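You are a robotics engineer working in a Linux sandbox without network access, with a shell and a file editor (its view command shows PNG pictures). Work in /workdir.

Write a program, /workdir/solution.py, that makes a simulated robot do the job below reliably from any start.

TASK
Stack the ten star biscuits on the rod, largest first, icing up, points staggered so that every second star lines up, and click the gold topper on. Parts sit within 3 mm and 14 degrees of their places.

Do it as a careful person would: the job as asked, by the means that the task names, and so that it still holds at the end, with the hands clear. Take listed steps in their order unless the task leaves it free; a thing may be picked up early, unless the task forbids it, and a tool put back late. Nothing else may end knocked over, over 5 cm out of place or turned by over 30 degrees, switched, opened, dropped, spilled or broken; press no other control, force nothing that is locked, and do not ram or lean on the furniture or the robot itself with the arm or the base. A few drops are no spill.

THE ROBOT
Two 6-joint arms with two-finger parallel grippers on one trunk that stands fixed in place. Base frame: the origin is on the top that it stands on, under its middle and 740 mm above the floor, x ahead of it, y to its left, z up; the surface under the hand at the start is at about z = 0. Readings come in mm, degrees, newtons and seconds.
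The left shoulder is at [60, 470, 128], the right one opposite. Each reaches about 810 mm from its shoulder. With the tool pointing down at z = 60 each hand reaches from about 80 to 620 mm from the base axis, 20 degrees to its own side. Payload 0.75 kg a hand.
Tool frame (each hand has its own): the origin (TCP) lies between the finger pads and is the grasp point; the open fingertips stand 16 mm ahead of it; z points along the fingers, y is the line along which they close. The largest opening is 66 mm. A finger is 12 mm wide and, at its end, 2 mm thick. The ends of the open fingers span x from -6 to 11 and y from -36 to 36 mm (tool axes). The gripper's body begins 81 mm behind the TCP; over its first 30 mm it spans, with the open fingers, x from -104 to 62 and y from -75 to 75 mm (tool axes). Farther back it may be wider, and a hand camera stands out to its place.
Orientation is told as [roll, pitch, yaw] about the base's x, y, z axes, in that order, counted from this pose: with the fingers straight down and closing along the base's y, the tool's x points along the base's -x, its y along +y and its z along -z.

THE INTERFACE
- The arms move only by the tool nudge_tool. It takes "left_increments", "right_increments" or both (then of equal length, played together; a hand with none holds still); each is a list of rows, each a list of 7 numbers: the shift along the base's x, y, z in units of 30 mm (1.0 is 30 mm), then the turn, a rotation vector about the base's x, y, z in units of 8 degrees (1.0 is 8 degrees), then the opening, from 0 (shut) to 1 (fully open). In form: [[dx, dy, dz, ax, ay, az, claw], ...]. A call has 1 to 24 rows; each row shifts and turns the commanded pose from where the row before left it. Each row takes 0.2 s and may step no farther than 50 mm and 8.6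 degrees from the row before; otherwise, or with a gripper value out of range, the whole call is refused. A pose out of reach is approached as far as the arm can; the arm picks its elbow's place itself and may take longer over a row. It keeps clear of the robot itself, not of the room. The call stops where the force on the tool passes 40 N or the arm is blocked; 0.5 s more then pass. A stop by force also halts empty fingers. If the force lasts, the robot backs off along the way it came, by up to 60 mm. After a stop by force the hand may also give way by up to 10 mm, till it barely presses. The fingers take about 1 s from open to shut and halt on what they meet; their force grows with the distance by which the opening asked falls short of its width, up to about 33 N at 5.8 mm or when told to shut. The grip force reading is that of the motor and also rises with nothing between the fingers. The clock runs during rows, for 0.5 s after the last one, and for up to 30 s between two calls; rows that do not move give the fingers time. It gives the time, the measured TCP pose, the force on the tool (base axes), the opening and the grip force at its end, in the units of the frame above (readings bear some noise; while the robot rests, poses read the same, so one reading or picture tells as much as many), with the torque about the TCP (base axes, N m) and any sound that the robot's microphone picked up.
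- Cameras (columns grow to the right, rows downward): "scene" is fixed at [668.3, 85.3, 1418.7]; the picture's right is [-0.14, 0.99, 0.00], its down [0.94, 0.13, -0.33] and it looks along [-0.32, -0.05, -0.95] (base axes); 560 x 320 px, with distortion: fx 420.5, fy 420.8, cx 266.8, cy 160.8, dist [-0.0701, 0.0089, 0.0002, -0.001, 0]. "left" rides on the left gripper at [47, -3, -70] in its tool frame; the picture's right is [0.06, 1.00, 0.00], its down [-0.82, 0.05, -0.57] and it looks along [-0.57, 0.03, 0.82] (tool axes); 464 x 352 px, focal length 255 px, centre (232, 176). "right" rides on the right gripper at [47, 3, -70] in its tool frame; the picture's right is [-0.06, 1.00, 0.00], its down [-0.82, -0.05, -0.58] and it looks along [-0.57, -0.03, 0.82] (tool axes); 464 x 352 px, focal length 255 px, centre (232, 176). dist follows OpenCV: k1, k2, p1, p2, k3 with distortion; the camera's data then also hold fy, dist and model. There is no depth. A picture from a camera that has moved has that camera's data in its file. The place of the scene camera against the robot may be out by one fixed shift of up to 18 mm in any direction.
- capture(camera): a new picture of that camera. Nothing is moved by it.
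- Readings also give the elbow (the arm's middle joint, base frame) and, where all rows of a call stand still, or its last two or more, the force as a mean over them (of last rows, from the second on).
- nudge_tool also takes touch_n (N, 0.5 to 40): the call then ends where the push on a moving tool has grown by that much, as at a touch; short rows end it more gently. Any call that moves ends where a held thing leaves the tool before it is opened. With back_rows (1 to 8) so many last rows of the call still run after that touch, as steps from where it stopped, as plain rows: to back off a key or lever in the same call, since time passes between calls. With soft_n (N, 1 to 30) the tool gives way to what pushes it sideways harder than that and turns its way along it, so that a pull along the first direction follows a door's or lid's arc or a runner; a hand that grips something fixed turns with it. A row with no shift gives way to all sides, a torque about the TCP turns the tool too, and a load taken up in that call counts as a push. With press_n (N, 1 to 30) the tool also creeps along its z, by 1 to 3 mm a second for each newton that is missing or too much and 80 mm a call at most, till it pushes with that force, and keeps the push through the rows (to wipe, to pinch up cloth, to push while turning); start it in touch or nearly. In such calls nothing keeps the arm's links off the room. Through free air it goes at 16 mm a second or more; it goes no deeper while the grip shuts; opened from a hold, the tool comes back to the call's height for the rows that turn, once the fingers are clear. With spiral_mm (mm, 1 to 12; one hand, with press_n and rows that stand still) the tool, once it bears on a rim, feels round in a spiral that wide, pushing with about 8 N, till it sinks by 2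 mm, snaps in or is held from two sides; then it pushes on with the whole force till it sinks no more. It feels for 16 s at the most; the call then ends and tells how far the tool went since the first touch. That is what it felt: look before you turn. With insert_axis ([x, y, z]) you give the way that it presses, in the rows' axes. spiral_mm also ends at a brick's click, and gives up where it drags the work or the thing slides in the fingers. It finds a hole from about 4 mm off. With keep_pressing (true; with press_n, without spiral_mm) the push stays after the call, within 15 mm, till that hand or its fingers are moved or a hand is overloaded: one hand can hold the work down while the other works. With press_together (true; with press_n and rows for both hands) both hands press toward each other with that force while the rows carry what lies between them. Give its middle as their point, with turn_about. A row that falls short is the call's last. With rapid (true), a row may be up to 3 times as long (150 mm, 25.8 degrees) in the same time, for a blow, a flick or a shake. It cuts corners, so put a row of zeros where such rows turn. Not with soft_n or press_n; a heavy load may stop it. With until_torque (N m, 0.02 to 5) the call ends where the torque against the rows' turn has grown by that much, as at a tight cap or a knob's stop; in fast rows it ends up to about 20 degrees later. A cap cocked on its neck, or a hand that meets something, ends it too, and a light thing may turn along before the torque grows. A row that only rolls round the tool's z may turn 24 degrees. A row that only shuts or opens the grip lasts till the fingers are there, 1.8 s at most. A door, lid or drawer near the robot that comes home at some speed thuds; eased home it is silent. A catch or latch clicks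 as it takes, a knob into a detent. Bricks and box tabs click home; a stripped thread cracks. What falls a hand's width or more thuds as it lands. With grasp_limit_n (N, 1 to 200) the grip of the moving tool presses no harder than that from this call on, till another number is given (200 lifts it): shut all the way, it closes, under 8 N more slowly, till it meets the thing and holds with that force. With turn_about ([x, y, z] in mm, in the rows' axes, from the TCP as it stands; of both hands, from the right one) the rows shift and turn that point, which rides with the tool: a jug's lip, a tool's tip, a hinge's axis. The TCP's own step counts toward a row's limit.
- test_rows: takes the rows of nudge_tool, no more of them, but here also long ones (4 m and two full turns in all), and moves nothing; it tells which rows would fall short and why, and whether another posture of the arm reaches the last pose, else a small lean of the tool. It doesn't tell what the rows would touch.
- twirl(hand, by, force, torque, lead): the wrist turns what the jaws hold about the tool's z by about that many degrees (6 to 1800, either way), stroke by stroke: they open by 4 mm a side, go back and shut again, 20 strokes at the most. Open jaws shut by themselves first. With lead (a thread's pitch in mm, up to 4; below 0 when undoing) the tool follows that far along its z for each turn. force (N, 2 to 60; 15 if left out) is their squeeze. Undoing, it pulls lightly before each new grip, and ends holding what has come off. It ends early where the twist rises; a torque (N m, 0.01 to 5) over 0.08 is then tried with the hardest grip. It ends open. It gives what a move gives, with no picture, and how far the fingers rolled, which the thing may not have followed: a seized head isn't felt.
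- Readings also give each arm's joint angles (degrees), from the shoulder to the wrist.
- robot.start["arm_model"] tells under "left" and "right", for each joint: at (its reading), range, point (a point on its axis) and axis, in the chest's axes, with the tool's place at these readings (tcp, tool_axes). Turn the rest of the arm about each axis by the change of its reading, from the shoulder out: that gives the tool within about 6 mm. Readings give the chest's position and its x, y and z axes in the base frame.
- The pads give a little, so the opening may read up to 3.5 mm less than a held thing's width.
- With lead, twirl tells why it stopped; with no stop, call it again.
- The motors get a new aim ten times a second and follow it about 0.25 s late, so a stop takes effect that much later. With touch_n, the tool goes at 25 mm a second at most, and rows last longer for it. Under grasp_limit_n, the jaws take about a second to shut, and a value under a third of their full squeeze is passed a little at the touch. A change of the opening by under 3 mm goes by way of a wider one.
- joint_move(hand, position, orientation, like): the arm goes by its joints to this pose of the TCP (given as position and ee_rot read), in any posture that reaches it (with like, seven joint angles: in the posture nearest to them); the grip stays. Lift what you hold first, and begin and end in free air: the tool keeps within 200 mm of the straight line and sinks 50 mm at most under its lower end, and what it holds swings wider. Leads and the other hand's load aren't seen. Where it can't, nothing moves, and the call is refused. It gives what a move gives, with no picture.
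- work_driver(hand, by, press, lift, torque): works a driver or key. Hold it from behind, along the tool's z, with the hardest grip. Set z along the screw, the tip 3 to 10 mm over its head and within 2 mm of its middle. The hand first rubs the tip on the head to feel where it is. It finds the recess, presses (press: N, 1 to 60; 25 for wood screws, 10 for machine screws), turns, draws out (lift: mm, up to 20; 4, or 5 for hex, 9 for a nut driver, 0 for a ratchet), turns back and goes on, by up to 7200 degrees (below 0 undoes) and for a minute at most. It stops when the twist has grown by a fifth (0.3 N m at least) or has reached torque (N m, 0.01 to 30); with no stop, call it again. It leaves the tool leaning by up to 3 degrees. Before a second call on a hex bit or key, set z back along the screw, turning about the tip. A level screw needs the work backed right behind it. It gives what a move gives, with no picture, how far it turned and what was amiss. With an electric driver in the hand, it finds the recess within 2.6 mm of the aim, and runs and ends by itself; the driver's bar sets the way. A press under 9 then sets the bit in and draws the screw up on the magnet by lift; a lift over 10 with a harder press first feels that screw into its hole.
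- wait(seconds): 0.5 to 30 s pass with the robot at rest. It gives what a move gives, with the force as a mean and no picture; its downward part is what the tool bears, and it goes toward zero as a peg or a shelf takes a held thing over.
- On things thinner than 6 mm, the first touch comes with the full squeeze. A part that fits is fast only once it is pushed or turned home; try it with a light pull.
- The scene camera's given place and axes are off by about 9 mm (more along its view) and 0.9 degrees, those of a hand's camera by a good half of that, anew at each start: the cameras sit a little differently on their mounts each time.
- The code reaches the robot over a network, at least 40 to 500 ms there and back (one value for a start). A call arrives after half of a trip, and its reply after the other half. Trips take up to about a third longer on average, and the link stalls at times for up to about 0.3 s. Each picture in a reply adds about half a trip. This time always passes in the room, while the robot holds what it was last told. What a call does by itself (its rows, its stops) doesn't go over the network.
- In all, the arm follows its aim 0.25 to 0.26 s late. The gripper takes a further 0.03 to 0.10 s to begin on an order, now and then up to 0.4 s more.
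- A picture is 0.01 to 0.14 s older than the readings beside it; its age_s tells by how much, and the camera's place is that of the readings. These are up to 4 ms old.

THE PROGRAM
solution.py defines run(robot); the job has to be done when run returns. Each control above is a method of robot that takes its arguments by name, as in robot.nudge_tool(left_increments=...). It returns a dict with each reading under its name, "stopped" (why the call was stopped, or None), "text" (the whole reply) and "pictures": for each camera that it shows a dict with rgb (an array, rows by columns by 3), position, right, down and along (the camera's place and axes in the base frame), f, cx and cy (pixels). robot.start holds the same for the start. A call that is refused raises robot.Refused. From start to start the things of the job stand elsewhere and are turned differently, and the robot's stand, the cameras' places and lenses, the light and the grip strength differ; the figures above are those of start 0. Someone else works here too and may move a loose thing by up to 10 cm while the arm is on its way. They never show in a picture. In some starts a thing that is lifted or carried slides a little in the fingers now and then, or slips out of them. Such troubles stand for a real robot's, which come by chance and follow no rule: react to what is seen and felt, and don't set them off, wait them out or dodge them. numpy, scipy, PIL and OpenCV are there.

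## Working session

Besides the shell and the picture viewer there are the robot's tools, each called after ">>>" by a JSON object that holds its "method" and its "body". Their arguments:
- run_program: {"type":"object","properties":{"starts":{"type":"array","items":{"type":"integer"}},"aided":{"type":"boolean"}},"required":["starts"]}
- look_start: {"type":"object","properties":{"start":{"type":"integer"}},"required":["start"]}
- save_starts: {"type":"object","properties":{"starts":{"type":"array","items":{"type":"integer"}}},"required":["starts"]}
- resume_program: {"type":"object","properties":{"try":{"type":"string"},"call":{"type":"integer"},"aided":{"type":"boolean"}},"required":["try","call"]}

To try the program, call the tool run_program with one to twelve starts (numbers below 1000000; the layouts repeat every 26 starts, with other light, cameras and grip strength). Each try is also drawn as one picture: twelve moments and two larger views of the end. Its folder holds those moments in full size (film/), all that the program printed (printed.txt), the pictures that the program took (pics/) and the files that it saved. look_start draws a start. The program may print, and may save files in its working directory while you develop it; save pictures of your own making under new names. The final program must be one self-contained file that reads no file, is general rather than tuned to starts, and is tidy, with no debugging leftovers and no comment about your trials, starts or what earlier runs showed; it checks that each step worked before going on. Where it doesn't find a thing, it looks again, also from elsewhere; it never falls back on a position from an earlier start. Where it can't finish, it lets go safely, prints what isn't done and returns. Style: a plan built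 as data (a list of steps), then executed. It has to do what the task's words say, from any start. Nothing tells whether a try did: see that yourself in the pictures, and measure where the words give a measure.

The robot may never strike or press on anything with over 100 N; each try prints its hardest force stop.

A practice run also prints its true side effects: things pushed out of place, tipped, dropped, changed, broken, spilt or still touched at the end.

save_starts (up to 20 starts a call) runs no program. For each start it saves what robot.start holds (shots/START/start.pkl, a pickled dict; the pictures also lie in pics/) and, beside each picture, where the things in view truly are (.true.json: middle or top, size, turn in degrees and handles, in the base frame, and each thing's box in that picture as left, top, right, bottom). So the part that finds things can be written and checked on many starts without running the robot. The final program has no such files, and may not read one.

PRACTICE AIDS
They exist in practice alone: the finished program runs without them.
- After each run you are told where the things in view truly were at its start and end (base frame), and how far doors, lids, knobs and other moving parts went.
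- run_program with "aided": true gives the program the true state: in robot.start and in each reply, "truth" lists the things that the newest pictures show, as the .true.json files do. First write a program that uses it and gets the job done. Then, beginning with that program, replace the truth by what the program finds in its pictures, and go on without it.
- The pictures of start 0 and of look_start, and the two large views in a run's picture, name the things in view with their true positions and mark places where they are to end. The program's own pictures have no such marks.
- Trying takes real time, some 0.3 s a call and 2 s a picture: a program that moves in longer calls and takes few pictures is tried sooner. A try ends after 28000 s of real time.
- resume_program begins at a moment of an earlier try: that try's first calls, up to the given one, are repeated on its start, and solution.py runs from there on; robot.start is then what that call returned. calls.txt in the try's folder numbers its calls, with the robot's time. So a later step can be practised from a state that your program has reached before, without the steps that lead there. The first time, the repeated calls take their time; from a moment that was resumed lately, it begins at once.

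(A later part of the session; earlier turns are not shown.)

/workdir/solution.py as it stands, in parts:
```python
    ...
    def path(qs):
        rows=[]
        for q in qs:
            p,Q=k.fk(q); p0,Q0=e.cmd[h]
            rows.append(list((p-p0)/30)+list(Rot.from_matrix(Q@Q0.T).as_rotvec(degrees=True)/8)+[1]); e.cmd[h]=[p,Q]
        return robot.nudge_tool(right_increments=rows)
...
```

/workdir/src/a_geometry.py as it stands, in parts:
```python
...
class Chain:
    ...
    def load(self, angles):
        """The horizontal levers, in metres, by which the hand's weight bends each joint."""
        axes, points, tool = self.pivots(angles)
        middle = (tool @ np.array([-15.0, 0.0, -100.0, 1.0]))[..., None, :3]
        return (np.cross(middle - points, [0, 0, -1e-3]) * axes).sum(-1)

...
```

```bash
cd /workdir && ls -la . src dev runs && cat src/a_geometry.py
```

```text
.:
total 44
drwxr-xr-x  9 agent agent 4096 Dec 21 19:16 .
drwxr-xr-x 22 root  root  4096 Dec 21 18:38 ..
drwxr-xr-x  3 agent agent 4096 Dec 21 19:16 dev
drwxr-xr-x  2 agent agent 4096 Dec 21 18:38 pics
drwxr-xr-x  9 agent agent 4096 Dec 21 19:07 runs
drwxr-xr-x 28 agent agent 4096 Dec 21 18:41 shots
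-rw-r--r--  1 agent agent 1875 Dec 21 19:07 solution.py
drwxr-xr-x  2 agent agent 4096 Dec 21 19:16 src
drwxr-xr-x  3 agent agent 4096 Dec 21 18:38 start0
drwxr-xr-x  2 agent agent 4096 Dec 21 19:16 tmp

dev:
total 44
drwxr-xr-x 3 agent agent 4096 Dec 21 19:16 .
drwxr-xr-x 9 agent agent 4096 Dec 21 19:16 ..
drwxr-xr-x 2 agent agent 4096 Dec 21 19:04 __pycache__
-rw-r--r-- 1 agent agent 1632 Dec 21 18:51 ba.py
-rw-r--r-- 1 agent agent 1347 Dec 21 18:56 ex.py
-rw-r--r-- 1 agent agent 1362 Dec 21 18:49 kin.py
-rw-r--r-- 1 agent agent 1002 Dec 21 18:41 mont.py
-rw-r--r-- 1 agent agent  534 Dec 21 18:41 mont2.py
-rw-r--r-- 1 agent agent  520 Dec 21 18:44 sheet.py
-rw-r--r-- 1 agent agent  706 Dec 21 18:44 util.py
-rw-r--r-- 1 agent agent 1069 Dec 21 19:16 wrap.py

runs:
total 36
drwxr-xr-x 9 agent agent 4096 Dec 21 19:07 .
drwxr-xr-x 9 agent agent 4096 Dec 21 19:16 ..
drwxr-xr-x 3 agent agent 4096 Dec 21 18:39 002_start1
drwxr-xr-x 4 agent agent 4096 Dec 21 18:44 004_start0
drwxr-xr-x 4 agent agent 4096 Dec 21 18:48 005_start0
drwxr-xr-x 4 agent agent 4096 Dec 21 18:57 006_start0
drwxr-xr-x 4 agent agent 4096 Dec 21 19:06 007_start0
drwxr-xr-x 4 agent agent 4096 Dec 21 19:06 007_start3
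drwxr-xr-x 4 agent agent 4096 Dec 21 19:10 008_start3

src:
total 32
drwxr-xr-x 2 agent agent 4096 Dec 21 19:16 .
drwxr-xr-x 9 agent agent 4096 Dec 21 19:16 ..
-rw-r--r-- 1 agent agent 7522 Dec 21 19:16 a_geometry.py
-rw-r--r-- 1 agent agent 7429 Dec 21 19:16 b_arm.py
-rw-r--r-- 1 agent agent 6792 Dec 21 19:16 c_vision.py
"""Stack ten star biscuits on a rod, largest first and staggered, and click the topper on.

Lengths are in mm, angles in degrees and poses are 4x4 matrices in the base frame.
"""
from dataclasses import dataclass, field

import cv2
import numpy as np
from scipy import ndimage
from scipy.spatial.transform import Rotation

# The parts.  A star's frame sits under its hole, with x toward one of its points.
STARS = 10
THICK = 12.0
TIP_RADIUS = 61.0 - 4.4 * np.arange(STARS)
NOTCH_RADIUS = 31.8 - 2.31 * np.arange(STARS)
ICING_NOTCH = 30.14 - 2.31 * np.arange(STARS)
ICING_HOLE = 5.6
FLANK = np.radians(24.8)
BASE_RADIUS, BASE_TOP = 70.0, 12.0
ROD_RADIUS, ROD_TOP = 4.0, 153.0

# The hand, in its tool frame.
OPENING = 66.0
HAND_DOWN = np.diag([-1.0, 1.0, -1.0])
TIP_FRONT = np.array([1.3, 0.0, 15.8])
TIP_BACK = np.array([11.4, 0.0, 15.8])
JOINTS = [0, 1, 3, 4, 5, 6]


# ---------------------------------------------------------------- geometry

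def spin(vector):
    """Rotation matrices for rotation vectors given in degrees."""
    return Rotation.from_rotvec(vector, degrees=True).as_matrix()


def spin_of(matrix):
    return Rotation.from_matrix(matrix).as_rotvec(degrees=True)


def pose(position=(0, 0, 0), turn=None):
    result = np.eye(4)
    result[:3, 3] = position
    if turn is not None:
        result[:3, :3] = turn
    return result


def flat_pose(x, y, z, yaw):
    return pose((x, y, z), spin([0, 0, yaw]))


def shifted(frame, shift):
    return pose(shift) @ frame


def nudged(frame, change):
    """The frame shifted by change[:3] and turned about its origin by change[3:]."""
    return pose(frame[:3, 3] + change[:3], spin(change[3:]) @ frame[:3, :3])


def difference(goal, frame):
    return np.r_[goal[:3, 3] - frame[:3, 3], spin_of(goal[:3, :3] @ frame[:3, :3].T)]


def carry(frame, points):
    return np.asarray(points) @ frame[:3, :3].T + frame[:3, 3]


def hand_turn(heading, lean):
    """Fingers down, then leant toward the heading, which is also the way the camera looks."""
    return spin([0, 0, heading]) @ spin([0, -lean, 0]) @ HAND_DOWN


def direction(angle):
    return np.array([np.cos(np.radians(angle)), np.sin(np.radians(angle)), 0.0])


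def bearing(vector):
    return np.degrees(np.arctan2(vector[1], vector[0]))


def wrap(angle, period=360.0):
    return (angle + period / 2) % period - period / 2


def tilt_of(frame):
    return np.degrees(np.arccos(np.clip(frame[2, 2], -1, 1)))


def solve(residuals, start, scales=(3.0, 1.0), rounds=5):
    """Gauss-Newton fit.  `residuals` gives (data, priors); outliers in the data count less."""
    x = np.array(start, float)
    for scale in scales:
        for _ in range(rounds):
            data, priors = residuals(x)
            values = np.r_[data, priors]
            slopes = np.array([np.concatenate(residuals(x + step)) - values
                               for step in np.eye(len(x)) * 1e-4]).T / 1e-4
            weights = np.r_[1 / (1 + (data / scale) ** 2), np.ones(len(priors))]
            normal = slopes.T @ (slopes * weights[:, None]) + 1e-6 * np.eye(len(x))
            change = np.linalg.solve(normal, slopes.T @ (weights * values))
            x -= change
            if np.abs(change).max() < 3e-3:
                break
    return x


class Chain:
    """One arm's six joints as the motors see them."""

    def __init__(self, model, chest):
        self.zero = np.array(model["at"])[JOINTS]
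        self.limits = np.array(model["range"])[JOINTS]
        self.points = np.array(model["point"])[JOINTS] + chest
        axes = np.array(model["axis"])[JOINTS]
        self.axes = axes / np.linalg.norm(axes, axis=1)[:, None]
        self.cross = np.array([np.cross(np.eye(3), axis) for axis in self.axes])
        self.tool = pose(np.array(model["tcp"]) + chest,
                         Rotation.from_matrix(np.array(model["tool_axes"]).T).as_matrix())
        self.shoulder = self.points[1]
        self.upper = np.linalg.norm(self.points[2] - self.points[1])
        self.fore = np.linalg.norm(self.points[4] - self.points[2])
        self.wrist = carry(np.linalg.inv(self.tool), self.points[4])
        self.sense = np.sign(self.axes[0, 2])

    def links(self, angles):
        """How each link has moved from the model's posture; angles may be a stack of postures."""
        change = np.radians(np.asarray(angles) - self.zero)[..., None, None]
        turns = np.eye(3) + np.sin(change) * self.cross + (1 - np.cos(change)) * (self.cross @ self.cross)
        moves = np.zeros(turns.shape[:-2] + (4, 4))
        moves[..., :3, :3] = turns
        moves[..., :3, 3] = self.points - (turns @ self.points[..., None])[..., 0]
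        moves[..., 3, 3] = 1
        for joint in range(1, 6):
            moves[..., joint, :, :] = moves[..., joint - 1, :, :] @ moves[..., joint, :, :]
        return moves

    def forward(self, angles):
        return self.links(angles)[..., 5, :, :] @ self.tool

    def pivots(self, angles):
        """Each joint's axis and a point on it, and the tool's pose."""
        moves = self.links(angles)
        axes = (moves[..., :3, :3] @ self.axes[..., None])[..., 0]
        points = (moves[..., :3, :3] @ self.points[..., None])[..., 0] + moves[..., :3, 3]
        return axes, points, moves[..., 5, :, :] @ self.tool

    def jacobian(self, angles):
        axes, points, tool = self.pivots(angles)
        return np.vstack([np.radians(np.cross(axes, tool[:3, 3] - points)).T, axes.T])

    def load(self, angles):
        """The horizontal levers, in metres, by which the hand's weight bends each joint."""
        axes, points, tool = self.pivots(angles)
        middle = (tool @ np.array([-15.0, 0.0, -100.0, 1.0]))[..., None, :3]
        return (np.cross(middle - points, [0, 0, -1e-3]) * axes).sum(-1)

    def refine(self, goal, angles):
        for _ in range(8):
            change = np.linalg.lstsq(self.jacobian(angles), difference(goal, self.forward(angles)), rcond=1e-4)[0]
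            angles = angles + change * min(1.0, 15 / (np.abs(change).max() + 1e-9))
            if np.abs(change).max() < 1e-3:
                break
        return angles

    def bends(self, wrist):
        """Azimuth, the upper arm's elevation and the elbow's bend that put the wrist there."""
        reach = wrist - self.shoulder
        span = np.linalg.norm(reach)
        elbow = np.arccos((span ** 2 - self.upper ** 2 - self.fore ** 2) / (2 * self.upper * self.fore))
        rise = np.arcsin(reach[2] / span) + np.arcsin(self.fore * np.sin(elbow) / span)
        return np.array([self.sense * bearing(reach), -np.degrees(rise), np.degrees(elbow)])

    def inverse(self, goal):
        """The elbow-up posture for a tool pose, or None where there is none with room to spare."""
        wrist = carry(goal, self.wrist)
        span = np.linalg.norm(wrist - self.shoulder)
        if not 130 < span < self.upper + self.fore - 8:
            return None
        angles = np.r_[self.zero[:3] + wrap(self.bends(wrist) - self.bends(self.points[4])), 0, 0, 0]
        axes, _, tool = self.pivots(angles)
        basis = np.array([axes[3], axes[4], np.cross(axes[3], axes[4])])
        rest = Rotation.from_matrix(basis @ goal[:3, :3] @ tool[:3, :3].T @ basis.T)
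        angles[3:] = rest.as_euler("XYX", degrees=True) * [1, 1, np.sign(axes[5] @ axes[3])]
        angles = self.refine(goal, angles)
        inside = (angles > self.limits[:, 0] + 6) & (angles < self.limits[:, 1] - 6)
        return angles if inside.all() and angles[4] > 10 and abs(angles[3]) < 100 else None
```

```bash
cd /workdir && cat src/b_arm.py src/c_vision.py dev/wrap.py dev/util.py dev/sheet.py
```

```text
# ---------------------------------------------------------------- the arms

class Trouble(Exception):
    """A step did not go as planned and has to be tried anew."""


class Arm:
    """Moves one arm in true coordinates, allowing for its joints' offsets and friction."""

    SLACK = np.array([0.18, 1.0, 0.35, 0.15, 0.22, 0.2])    # half of each joint's dead band
    SPREAD = np.r_[[2.0] * 6, [2.0] * 3, [4.0] * 3, [0.4] * 3]    # of the calibration's values

    def __init__(self, robot, side):
        self.robot, self.side = robot, side
        start = robot.start
        self.chain = Chain(start["arm_model"][side], np.array(start["chest position"]))
        self.lens = camera_pose(start["pictures"][side])
        self.lens = np.linalg.inv(self.chain.tool) @ self.lens
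        self.calibration = np.zeros(15)    # joint offsets, joint flex, camera shift and turn
        self.lag = np.zeros(6)             # where the command lies in each joint's dead band
        self.claw = 1.0
        self.read(start)

    def read(self, reply):
        """Takes the joint angles from a reply, sharpened by its finer tool position."""
        side = self.side
        angles = np.array(reply[side + "_joint angles"])[JOINTS]
        turn = Rotation.from_euler("xyz", reply[side + "_ee_rot"], degrees=True).as_matrix() @ HAND_DOWN
        error = difference(pose(reply[side + "_position"], turn), self.chain.forward(angles))
        weights = np.r_[[8.0] * 3, [20.0] * 3]
        slopes = np.vstack([self.chain.jacobian(angles) * weights[:, None], 20 * np.eye(6)])
        self.angles = angles + np.linalg.lstsq(slopes, np.r_[error * weights, np.zeros(6)], rcond=None)[0]
        self.width = reply[side + "_gripper_width"]
        self.force = np.array(reply[side + "_wrist_force"])
        self.reply = reply

    def bend(self, angles, calibration=None):
        """How far the joints truly are from their readings."""
        values = self.calibration if calibration is None else calibration
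        return values[:6] + self.chain.load(angles) * [0, values[6], values[7], values[8], values[8], 0]

    def tool(self, angles=None, calibration=None):
        angles = self.angles if angles is None else angles
        return self.chain.forward(angles + self.bend(angles, calibration))

    def mount(self, calibration=None):
        return nudged(self.lens, (self.calibration if calibration is None else calibration)[9:])

    def posture(self, goal):
        """The readings at which the tool truly has this pose, or None."""
        angles = self.chain.inverse(goal)
        return None if angles is None else angles - self.bend(angles - self.bend(angles))

    def near_posture(self, goal):
        return self.chain.refine(goal, self.angles + self.bend(self.angles)) - self.bend(self.angles)

    def look(self):
        picture = self.robot.capture(camera=self.side)["pictures"][self.side]
        return View(self, picture, self.angles)

    def send(self, rows, **options):
        """Plays rows and returns why they were stopped, or None."""
        for first in range(0, len(rows), 24):
            self.read(self.robot.nudge_tool(**{self.side + "_increments": rows[first:first + 24]}, **options))
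            if self.reply["stopped"]:
                return self.reply["stopped"]
        return None

    def follow(self, postures, **options):
        """Runs through joint postures, one a row, leading each joint by its dead band."""
        before, lag = self.angles, self.lag.copy()
        aims = [before + lag]
        for earlier, angles in zip([before] + postures[:-1], postures):
            step = angles - earlier
            lag = np.clip(lag + step * np.maximum(1, self.SLACK / 0.03), -self.SLACK, self.SLACK)
            aims.append(angles + lag)
        frames = self.chain.forward(np.array(aims))
        rows = []
        for earlier, frame in zip(frames, frames[1:]):
            step = difference(frame, earlier)
            parts = int(max(np.linalg.norm(step[:3]) / 48, np.linalg.norm(step[3:]) / 8.4)) + 1
            rows += [[*(step[:3] / 30 / parts), *(step[3:] / 8 / parts), self.claw]] * parts
        stopped = self.send(rows, **options)
        if stopped:
            self.lag = np.zeros(6)
            raise Trouble(f"the {self.side} arm was stopped: {stopped}")
        left = np.clip(aims[-1] - self.angles, -self.SLACK, self.SLACK)
        moved = np.abs(self.angles - before) > 0.1
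        self.lag = np.where(moved, 0.7 * lag + 0.3 * left, left)

    def travel(self, *postures):
        """Goes through postures along straight lines in joint space, easing in and out."""
        corners = np.array([self.angles, *postures])
        lengths = []
        for earlier, later in zip(corners, corners[1:]):
            frames = self.chain.forward(np.linspace(earlier, later, 6))
            steps = np.array([difference(b, a) for a, b in zip(frames, frames[1:])])
            lengths.append(max(np.linalg.norm(steps[:, :3], axis=1).sum() / 36,
                               np.linalg.norm(steps[:, 3:], axis=1).sum() / 7.5, 1e-3))
        path = []
        for earlier, later, length in zip(corners, corners[1:], lengths):
            count = int(length) + 3
            pace = np.minimum(1, np.minimum(np.arange(count) + 1, count - np.arange(count)) / 2.5)
            path += [earlier + (later - earlier) * share for share in np.cumsum(pace) / pace.sum()]
        self.follow(path)

    def glide(self, goal, pace=8.0, **options):
        """Moves the tool along a straight line, `pace` mm a row."""
        start = self.tool()
        step = difference(goal, start)
        count = int(max(np.linalg.norm(step[:3]) / pace, np.linalg.norm(step[3:]) / 4)) + 2
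        self.follow([self.near_posture(nudged(start, step * share))
                     for share in np.arange(1, count + 1) / count], **options)

    def settle(self, goal, point, sideways=0.6, upright=1.5, tries=10):
        """Corrects until a point of the tool is where the goal puts it; True if it got there."""
        for attempt in range(tries + 1):
            tool = self.tool()
            error = np.r_[carry(goal, point) - carry(tool, point), difference(goal, tool)[3:]]
            if np.hypot(*error[:2]) < sideways and abs(error[2]) < upright and np.abs(error[3:]).max() < 1.5:
                return True
            if attempt == tries:
                return False
            slopes = self.chain.jacobian(self.angles)
            slopes[:3] += np.radians(np.cross(slopes[3:].T, tool[:3, :3] @ point)).T
            weights = np.array([3, 3, 0.3 if abs(error[2]) < upright else 2, 1, 1, 1])
            free = np.ones(6, bool)
            while True:
                effort = np.diag([1.0, 3.0, 1.5, 1.5, 1.0, 1.0])
                change = np.zeros(6)
                change[free] = np.linalg.lstsq(np.vstack([slopes * weights[:, None], effort])[:, free],
                                               np.r_[error * weights, np.zeros(6)], rcond=None)[0]
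                idle = free & (np.abs(change) < 0.04)
                if not idle.any() or idle.sum() == free.sum():
                    break
                free &= ~idle
            self.follow([self.angles + change * share for share in (0.5, 1.0)])

    def grip(self, width):
        """Sets the fingers' opening; 0 squeezes."""
        self.claw = float(np.clip(width / OPENING, 0, 1))
        self.send([[0, 0, 0, 0, 0, 0, self.claw]] * 2)


# ---------------------------------------------------------------- pictures

def camera_pose(picture):
    axes = np.array([picture["right"], picture["down"], picture["along"]]).T
    return pose(picture["position"], Rotation.from_matrix(axes).as_matrix())


def sample(image, pixels):
    """Interpolates an image at pixel positions; NaN outside it."""
    return ndimage.map_coordinates(image, [pixels[..., 1] - 0.5, pixels[..., 0] - 0.5], order=1, cval=np.nan)


class View:
    """A picture from a hand's camera with the posture at which it was taken."""

    def __init__(self, arm, picture, angles):
        self.arm, self.angles, self.width = arm, angles, arm.width
        self.rgb = picture["rgb"].astype(np.float32)
        self.focal, self.centre = picture["f"], np.array([picture["cx"], picture["cy"]])
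        red, green, blue = np.moveaxis(self.rgb, -1, 0)
        self.vivid = green - 0.4 * red - 0.6 * blue    # near zero for wood, dough and all greys
        self.warmth = (red - blue) / (red + green + blue + 20)
        self.greener = green - red
        dark = (cv2.GaussianBlur(self.rgb.max(-1), (0, 0), 1) < 0.45 * np.percentile(self.rgb.max(-1), 80))
        labels, _ = ndimage.label(dark & (self.vivid < 12) & (np.abs(red - blue) < 25))
        self.fingers = ndimage.binary_dilation((np.bincount(labels.ravel()) > 3000)[labels] & (labels > 0),
                                               iterations=3)

    @property
    def tool(self):
        return self.arm.tool(self.angles)

    @property
    def camera(self):
        return self.tool @ self.arm.mount()

    def project(self, points, camera=None):
        local = carry(np.linalg.inv(self.camera if camera is None else camera), points)
        return local[..., :2] / np.maximum(local[..., 2:], 1e-3) * self.focal + self.centre

    def rays(self, pixels):
        """Lines of sight in the camera's frame."""
        return np.c_[(pixels - self.centre) / self.focal, np.ones(len(pixels))]

    def cast(self, pixels, height, camera=None):
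        """Where lines of sight meet a level plane, and the size of a pixel there."""
        camera = self.camera if camera is None else camera
        rays = self.rays(pixels) @ camera[:3, :3].T
        depth = (height - camera[2, 3]) / np.minimum(rays[:, 2], -1e-3)
        return camera[:3, 3] + rays * depth[:, None], np.abs(depth) / self.focal

    def outlines(self, mask, least):
        """Sub-pixel outlines of the vivid blobs in a mask, less what borders on the fingers."""
        labels, _ = ndimage.label(mask)
        for label, box in enumerate(ndimage.find_objects(labels), 1):
            box = tuple(slice(max(side.start - 4, 0), side.stop + 4) for side in box)
            blob, vivid = labels[box] == label, self.vivid[box]
            core = ndimage.binary_erosion(blob).astype(np.float32)
            if blob.sum() < least or not core.any():
                continue
            weight = cv2.GaussianBlur(core, (0, 0), 4)
            level = vivid - cv2.GaussianBlur(vivid * core, (0, 0), 4) / (weight + 1e-6) / 2
            usable = ndimage.binary_dilation(blob, iterations=2) & (weight > 1e-3) & ~self.fingers[box]
            points = []
            for step, (a, b) in (((1, 0), (np.s_[:, :-1], np.s_[:, 1:])), ((0, 1), (np.s_[:-1], np.s_[1:]))):
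                crossing = (level[a] * level[b] < 0) & usable[a] & usable[b]
                share = level[a][crossing] / (level[a][crossing] - level[b][crossing])
                points.append(np.argwhere(crossing)[:, ::-1] + np.outer(share, step))
            corner = np.array([box[1].start, box[0].start]) + 0.5
            yield np.vstack(points) + corner, np.argwhere(blob)[:, ::-1] + corner

    def icing(self):
        return self.outlines((self.vivid > 20) & (self.greener > 8), 70)

    def gold(self):
        return self.outlines((self.vivid > 28) & (self.greener < 0) & (self.warmth > 0.25), 50)


def icing_error(points, notch):
    """Signed distance of points in a star's frame from the nearest edge of its icing."""
    radius = np.hypot(points[:, 0], points[:, 1])
    angle = np.abs(wrap(np.arctan2(points[:, 1], points[:, 0]), 0.4 * np.pi))
    flank = radius * np.sin(angle + FLANK) - notch * np.sin(0.2 * np.pi + FLANK)
    return np.where(radius < (ICING_HOLE + notch) / 2, radius - ICING_HOLE, flank)


def on_straight_edges(points, notch):
    """False near the points' ends, where the pearls sit."""
    return np.hypot(points[:, 0], points[:, 1]) < 2.0 * notch - 5.0


@dataclass
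class Sighting:
    """A star as one picture shows it."""
    view: View
    outline: np.ndarray
    place: np.ndarray    # x, y, yaw and the radius of the icing's notches
    misfit: float
    share: float         # how much of the outline is seen


def fit_flat_star(view, outline, guesses, height=THICK):
    """Fits a level star to an outline, from the best of some guesses."""
    points, pixel = view.cast(outline[::max(1, len(outline) // 200)], height)

    def local(place):
        cos, sin = np.cos(np.radians(place[2])), np.sin(np.radians(place[2]))
        return (points[:, :2] - place[:2]) @ np.array([[cos, -sin], [sin, cos]])

    def cost(place):
        return np.minimum(np.abs(icing_error(local(place), place[3]) / pixel), 4).mean()

    place = min(guesses, key=cost)
    place = solve(lambda p: (icing_error(local(p), p[3]) / pixel, []), place, (3.0, 1.5))
    used = on_straight_edges(local(place), place[3])
    if used.sum() < 15:
        return None
    place = solve(lambda p: ((icing_error(local(p), p[3]) / pixel)[used], []), place, (0.6,))
    errors = np.abs(icing_error(local(place), place[3]) / pixel)
    spots = local(place)[(errors < 1.5) & (np.hypot(*local(place).T) > 0.8 * place[3])]
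    sectors = np.bincount((np.degrees(np.arctan2(spots[:, 1], spots[:, 0])) % 360 // 18).astype(int), minlength=20)
    return Sighting(view, outline, place, np.percentile(errors[used], 70), (sectors > 0).mean())


def flat_stars(view, height=THICK):
    """All stars that lie level in a picture and show most of their outline."""
    found = []
    for outline, area in view.icing():
        points, pixel = view.cast(area, height)
        if len(outline) < 30 or pixel.max() > 2.6:
            continue
        middle = points[:, :2].mean(0)
        size = np.sqrt(((points[:, :2] - middle) ** 2).sum(1).mean()) / 1.07
        guesses = [np.r_[middle + size * np.array([dx, dy]), yaw, size * scale]
                   for yaw in range(0, 72, 12) for scale in (0.95, 1.1)
                   for dx, dy in ((0, 0), (0.25, 0), (-0.25, 0), (0, 0.25), (0, -0.25))]
        star = fit_flat_star(view, outline, guesses, height)
        if star and star.misfit < 0.9 and star.share >= 0.7 and 7 < star.place[3] < 36:
            found.append(star)
    return found
"""dev harness: logs replies, builds main from src/*.py"""
import glob,pickle,time,types,sys,os
def source(): return ''.join(open(f).read() for f in sorted(glob.glob('/workdir/src/*.py')))
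def build(save=False):
    m=types.ModuleType('main'); sys.modules['main']=m; s=source()
    path='/workdir/tmp/main_built.py'
    if save: path=os.path.abspath('main_built.py')
    open(path,'w').write(s); exec(compile(s,path,'exec'),m.__dict__); return m
class Logged:
    def __init__(s,robot): s._r=robot; s.start=robot.start; s.Refused=robot.Refused; s.n=0; s.f=open('replies.pkl','wb'); pickle.dump(('start',{},robot.start),s.f)
    def __getattr__(s,name):
        if name.startswith('__'): raise AttributeError(name)
        fn=getattr(s._r,name)
        def call(**kw):
            r=fn(**kw); s.n+=1; pickle.dump((name,kw,r),s.f); s.f.flush(); return r
        return call
    def __reduce__(s): return (str,('robot',))
def replies(d):
    f=open(d+'/replies.pkl','rb'); out=[]
    while True:
        try: out.append(pickle.load(f))
        except EOFError: return out
import json,cv2,numpy as np
def load(path):
    d=json.load(open(path[:-4]+'.json')); d={k:(np.array(v) if isinstance(v,list) else v) for k,v in d.items()}
    d['rgb']=cv2.imread(path)[:,:,::-1].copy(); return d
def RT(p): 
    R=np.array([p['right'],p['down'],p['along']]).T
    u,s,vt=np.linalg.svd(R); return u@vt,p['position']
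def proj(p,X):
    R,t=RT(p); c=(np.asarray(X)-t)@R
    return np.stack([c[...,0]/c[...,2]*p['f']+p['cx'],c[...,1]/c[...,2]*p['f']+p['cy']],-1)
def rect(p,c,z,half,res):
    a=np.arange(-half,half,res); X,Y=np.meshgrid(a,a,indexing='ij')
    uv=proj(p,np.stack([X+c[0],Y+c[1],X*0+z],-1)).astype(np.float32)
    return cv2.remap(p['rgb'],uv[...,0],uv[...,1],cv2.INTER_CUBIC)
import sys,cv2,numpy as np,glob,os
# usage: sheet.py out cols scale files...
out,cols,sc=sys.argv[1],int(sys.argv[2]),float(sys.argv[3]); ims=[]
for f in sys.argv[4:]:
    im=cv2.imread(f); im=cv2.resize(im,(int(464*sc),int(352*sc)),interpolation=cv2.INTER_CUBIC if sc>1 else cv2.INTER_AREA)
    cv2.putText(im,os.path.basename(f)[:-4],(5,im.shape[0]-6),0,0.5,(0,255,255),1); ims.append(im)
while len(ims)%cols: ims.append(ims[0]*0)
cv2.imwrite(out,np.vstack([np.hstack(ims[i:i+cols]) for i in range(0,len(ims),cols)]))
```

```bash
cd /workdir && ls start0/pics shots/0 shots/0/pics runs/00[4-8]* | head -100; cat shots/0/pics/000_scene.true.json | head -c 3500; cat solution.py
```

```text
runs/004_start0:
calls.txt
film
film.png
pics
printed.txt
solution.py

runs/005_start0:
calls.txt
film
film.png
log.pkl
pics
printed.txt
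solution.py

runs/006_start0:
calls.txt
film
film.png
log.pkl
pics
printed.txt
solution.py

runs/007_start0:
calls.txt
film
film.png
o.txt
pics
printed.txt
solution.py
stairs.pkl

runs/007_start3:
calls.txt
film
film.png
o.txt
pics
printed.txt
solution.py
stairs.pkl

runs/008_start3:
calls.txt
film
film.png
o.txt
pics
printed.txt
solution.py

shots/0:
pics
start.pkl

shots/0/pics:
000_left.json
000_left.png
000_left.true.json
000_right.json
000_right.png
000_right.true.json
000_scene.json
000_scene.png
000_scene.true.json

start0/pics:
000_left.json
000_left.png
000_right.json
000_right.png
000_scene.json
000_scene.png
{"time_s": 0.0, "things": [{"name": "biscuit tree stand", "centre": [200.0, -87.0, 77.0], "size": [140.0, 140.0, 153.0], "yaw": -86.0, "tilt": 0, "foot_top_z": [0.0, 153.0], "box": [219, 140, 260, 179]}, {"name": "iced star biscuit", "centre": [484.0, -401.0, 6.0], "size": [116.0, 111.0, 12.0], "yaw": 91.0, "tilt": 0, "foot_top_z": [0.0, 12.0], "box": [118, 210, 152, 244]}, {"name": "iced star biscuit", "centre": [317.0, 77.0, 6.0], "size": [107.0, 103.0, 12.0], "yaw": 42.0, "tilt": 0, "foot_top_z": [0.0, 12.0], "box": [264, 191, 294, 211]}, {"name": "iced star biscuit", "centre": [341.0, 425.0, 6.0], "size": [99.0, 95.0, 12.0], "yaw": -68.0, "tilt": 0, "foot_top_z": [0.0, 12.0], "box": [368, 203, 397, 232]}, {"name": "iced star biscuit", "centre": [461.0, -251.0, 6.0], "size": [91.0, 87.0, 12.0], "yaw": 82.0, "tilt": 0, "foot_top_z": [0.0, 12.0], "box": [167, 213, 193, 241]}, {"name": "iced star biscuit", "centre": [315.0, 236.0, 6.0], "size": [82.0, 79.0, 12.0], "yaw": -167.0, "tilt": 0, "foot_top_z": [0.0, 12.0], "box": [316, 192, 340, 215]}, {"name": "iced star biscuit", "centre": [342.0, -280.0, 6.0], "size": [74.0, 71.0, 12.0], "yaw": 93.0, "tilt": 0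, "foot_top_z": [0.0, 12.0], "box": [168, 180, 185, 201]}, {"name": "iced star biscuit", "centre": [522.0, -59.0, 6.0], "size": [66.0, 63.0, 12.0], "yaw": 62.0, "tilt": 0, "foot_top_z": [0.0, 12.0], "box": [222, 243, 242, 263]}, {"name": "iced star biscuit", "centre": [344.0, -176.0, 6.0], "size": [57.0, 55.0, 12.0], "yaw": 177.0, "tilt": 0, "foot_top_z": [0.0, 12.0], "box": [204, 186, 217, 203]}, {"name": "iced star biscuit", "centre": [419.0, -45.0, 6.0], "size": [49.0, 47.0, 12.0], "yaw": -62.0, "tilt": 0, "foot_top_z": [0.0, 12.0], "box": [235, 214, 249, 228]}, {"name": "iced star biscuit", "centre": [458.0, -142.0, 6.0], "size": [41.0, 39.0, 12.0], "yaw": 166.0, "tilt": 0, "foot_top_z": [0.0, 12.0], "box": [206, 223, 219, 235]}, {"name": "star topper", "centre": [305.0, -42.0, 23.0], "size": [35.0, 18.0, 46.0], "yaw": 88.0, "tilt": 0, "foot_top_z": [0.0, 46.0], "box": [242, 185, 253, 192]}]}import sys; sys.path.insert(0,'/workdir/dev')
from ex import *
from kin import Kin,J
def run(robot):
    e=Ex(robot); h='right'; k=Kin(robot.start,h); rng=np.random.default_rng(0)
    f=open('o.txt','w'); np.set_printoptions(precision=2,suppress=True)
    e.go('left',[330,350,250],ori(0,0,0))
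    e.go(h,[430,-250,230],ori(0,0,30))
    P=np.array([500,-200,170.]); R=ori(0,-24,31); B=Rot.from_euler('z',-31,degrees=True).as_matrix()
    r=e.go(h,P,R,still=3)
    q0=np.array(r[h+'_joint angles'])[J]
    def path(qs):
        rows=[]
        for q in qs:
            p,Q=k.fk(q); p0,Q0=e.cmd[h]
            rows.append(list((p-p0)/30)+list(Rot.from_matrix(Q@Q0.T).as_rotvec(degrees=True)/8)+[1]); e.cmd[h]=[p,Q]
        return robot.nudge_tool(right_increments=rows)
    D=np.array([.2,1.07,.5,.2,.26,.2])
    for mode in ('down_fast','down_slow','joint_fast','joint_slow','dither'):
        E=[];E2=[]
        for i in range(8):
            T=P+np.r_[rng.uniform(-2,2,2),0]; q=k.ik(T,R,q0)
            if mode.startswith('down'):
                qu=k.ik(T+[0,0,30],R,q0); n=3 if mode=='down_fast' else 12
                path([qu,qu]); s=np.sign(q-qu); r=path([qu+(q-qu)*t+s*D for t in np.arange(1,n+1)/n])
            elif mode.startswith('joint'):
                s=np.array([1,1,1,1,-1,1]); qu=q-s*(D+np.array([1,1,1,1.5,1.5,1.5])); n=2 if mode=='joint_fast' else 10
                path([qu,qu]); r=path([q+s*D-s*(1-t) for t in np.arange(1,n+1)/n])
            else:
                path([q+rng.uniform(-2,2,6)]*2); r=path([q+(-1)**j*D*a for j,a in enumerate(np.linspace(2.5,.5,16))]+[q])
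            E.append(B@(np.array(r[h+'_position'])-T)); r=robot.wait(seconds=2); E2.append(B@(np.array(r[h+'_position'])-T))
        E=np.array(E);E2=np.array(E2)
        print(mode,'mean',E.mean(0),'std',E.std(0,ddof=1),'creep',(E2-E).mean(0),(E2-E).std(0),file=f)
    f.close()
```

View /workdir/start0/pics/000_scene.png

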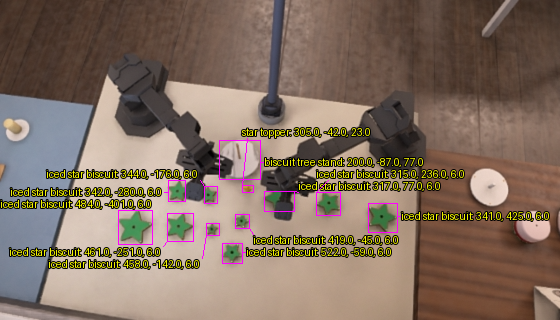

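View /workdir/start0/pics/000_right.png

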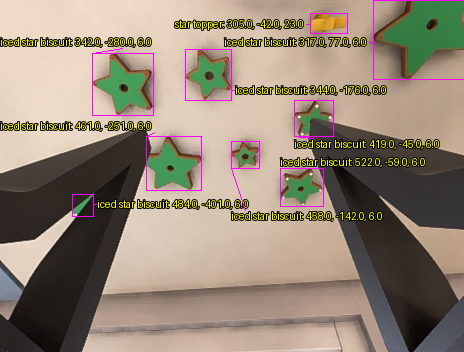

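```bash
cd /workdir && cat > dev/layouts.py <<'E'
import json,numpy as np
def layout(s):
    T={}
    for cam in ('scene','left','right'):
        for t in json.load(open(f'/workdir/shots/{s}/pics/000_{cam}.true.json'))['things']:
            n=t['name']
            if n=='iced star biscuit':
                k=int(round((116-t['size'][0])/8.35)); R=61-4.4*k; a=np.radians(t['yaw']+90)
                T[k]=(t['centre'][0]-0.08*R*np.cos(a),t['centre'][1]-0.08*R*np.sin(a),t['yaw']+90)
            else: T[n]=(t['centre'][0],t['centre'][1],t['yaw'])
    return T
E
cat > tmp/pl.py <<'E'
import sys; sys.path.insert(0,'dev')
from layouts import *; import cv2
ims=[]
for s in range(26):
    T=layout(s); im=np.full((230,360,3),255,np.uint8); f=lambda x,y:(int(180-y*.3),int(200-x*.3))
    cv2.circle(im,f(0,0),15,(0,0,0),1)
    for y in(470,-470): cv2.circle(im,f(60,y),20,(0,0,0),-1)
    for k,v in T.items():
        if isinstance(k,int):
            R=61-4.4*k; P=[f(v[0]+R*(1 if i%2==0 else .52)*np.cos(np.radians(v[2]+36*i)),v[1]+R*(1 if i%2==0 else .52)*np.sin(np.radians(v[2]+36*i))) for i in range(10)]
            cv2.fillPoly(im,[np.array(P)],(80,180,80)); cv2.putText(im,str(k),f(v[0]-10,v[1]+12),0,.35,(0,0,0))
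        elif 'stand' in k: cv2.circle(im,f(*v[:2]),21,(200,100,100),2)
        elif 'topper' in k: cv2.circle(im,f(*v[:2]),5,(0,150,255),-1)
        else: cv2.circle(im,f(*v[:2]),5,(0,0,255),-1); print(s,k,v)
    cv2.putText(im,f'{s} n={len(T)}',(3,12),0,.45,(0,0,255)); cv2.rectangle(im,(0,0),(359,229),(0,0,0)); ims.append(im)
ims+= [ims[0]*0]*2
cv2.imwrite('tmp/lay.png',np.vstack([np.hstack(ims[i:i+4]) for i in range(0,28,4)]))
E
python3 tmp/pl.py
```

```text
(no output)
```

View /workdir/tmp/lay.png

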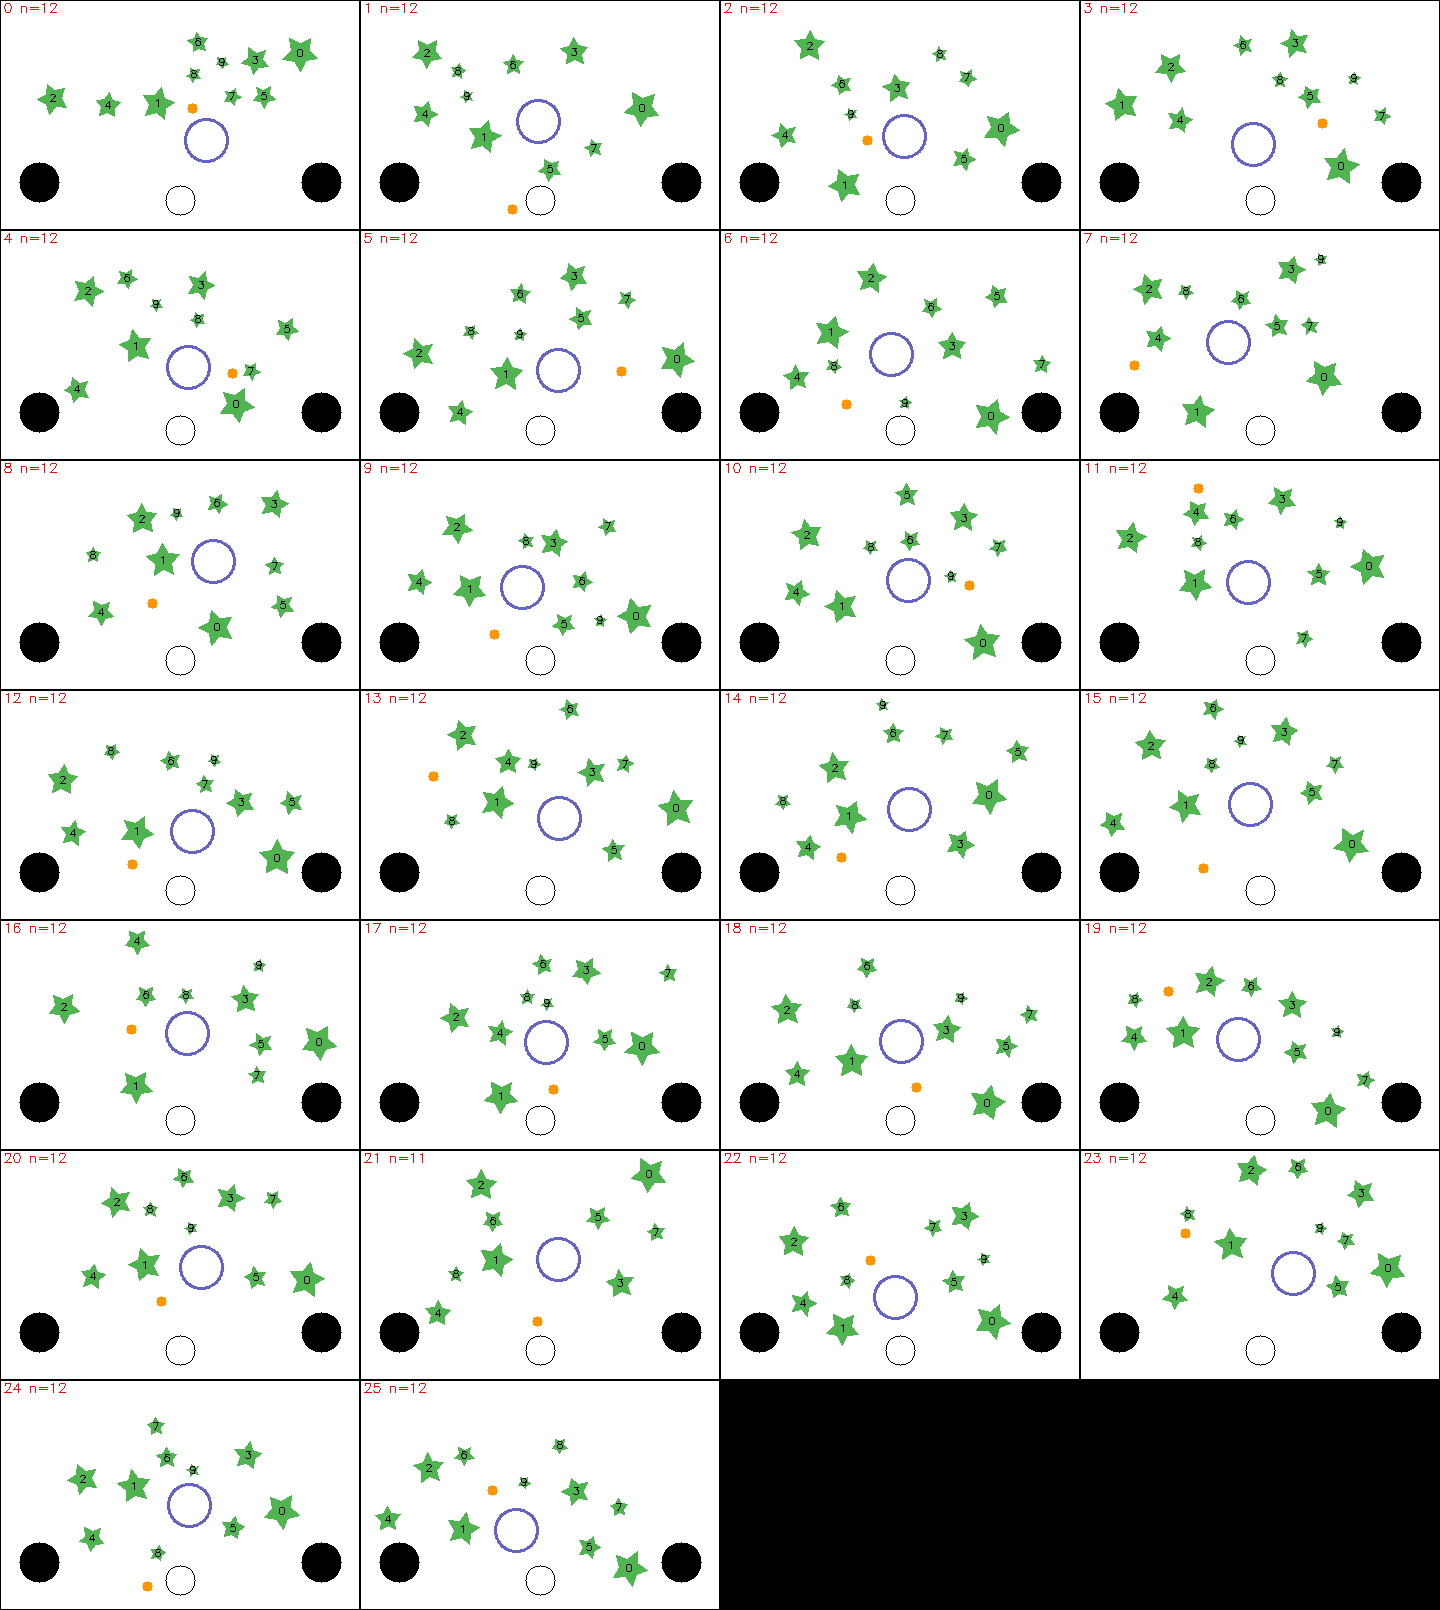

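```bash
cd /workdir && cat > tmp/ft.py <<'E'
import cv2,numpy as np
ims=[]
for s,c in ((0,'right'),(1,'left'),(2,'right'),(5,'left'),(7,'right'),(9,'left')):
    im=cv2.imread(f'shots/{s}/pics/000_{c}.png')
    im=(255*(im/255.)**0.7).astype(np.uint8)
    ims.append(cv2.resize(im[90:230,70:400],None,fx=2.3,fy=2.3,interpolation=cv2.INTER_CUBIC))
cv2.imwrite('tmp/a.png',np.vstack([np.hstack(ims[i:i+2]) for i in (0,2,4)]))
E
python3 tmp/ft.py; ls runs/006_start0/pics runs/005_start0/pics | tr '\n' ' '
```

```text
runs/005_start0/pics: 000_left.json 000_left.png 000_right.json 000_right.png 000_scene.json 000_scene.png 003_right.json 003_right.png 006_right.json 006_right.png 009_right.json 009_right.png 012_right.json 012_right.png 016_right.json 016_right.png 019_right.json 019_right.png 022_right.json 022_right.png 026_right.json 026_right.png 029_right.json 029_right.png 032_right.json 032_right.png 036_right.json 036_right.png 039_right.json 039_right.png 042_right.json 042_right.png 046_right.json 046_right.png 049_right.json 049_right.png 052_right.json 052_right.png 056_right.json 056_right.png 059_right.json 059_right.png 062_right.json 062_right.png 066_right.json 066_right.png 069_right.json 069_right.png 072_right.json 072_right.png 076_right.json 076_right.png 079_right.json 079_right.png 082_right.json 082_right.png 086_right.json 086_right.png 089_right.json 089_right.png 092_right.json 092_right.png 096_right.json 096_right.png 099_right.json 099_right.png 102_right.json 102_right.png 106_right.json 106_right.png 109_right.json 109_right.png 112_right.json 112_right.png 116_right.json 116_right.png 119_right.json 119_right.png 122_right.json 122_right.png 126_right.json 126_right.png 129_right.json 129_right.png 132_right.json 132_right.png 136_right.json 136_right.png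 139_right.json 139_right.png 142_right.json 142_right.png 146_right.json 146_right.png 148_right.json 148_right.png 150_right.json 150_right.png 153_right.json 153_right.png 155_right.json 155_right.png 157_right.json 157_right.png 160_right.json 160_right.png 162_right.json 162_right.png 165_right.json 165_right.png 167_right.json 167_right.png 169_right.json 169_right.png 172_right.json 172_right.png 174_right.json 174_right.png 176_right.json 176_right.png 179_right.json 179_right.png 181_right.json 181_right.png 183_right.json 183_right.png 187_right.json 187_right.png 189_right.json 189_right.png 191_right.json 191_right.png 194_right.json 194_right.png 196_right.json 196_right.png 198_left.json 198_left.png 200_left.json 200_left.png 203_left.json 203_left.png 205_left.json 205_left.png 207_left.json 207_left.png 209_left.json 209_left.png  runs/006_start0/pics: 000_left.json 000_left.png 000_right.json 000_right.png 000_scene.json 000_scene.png 005_right.json 005_right.png 007_right.json 007_right.png 010_right.json 010_right.png 014_right.json 014_right.png 016_right.json 016_right.png 021_right.json 021_right.png 025_right.json 025_right.png 029_right.json 029_right.png 031_right.json 031_right.png 
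```

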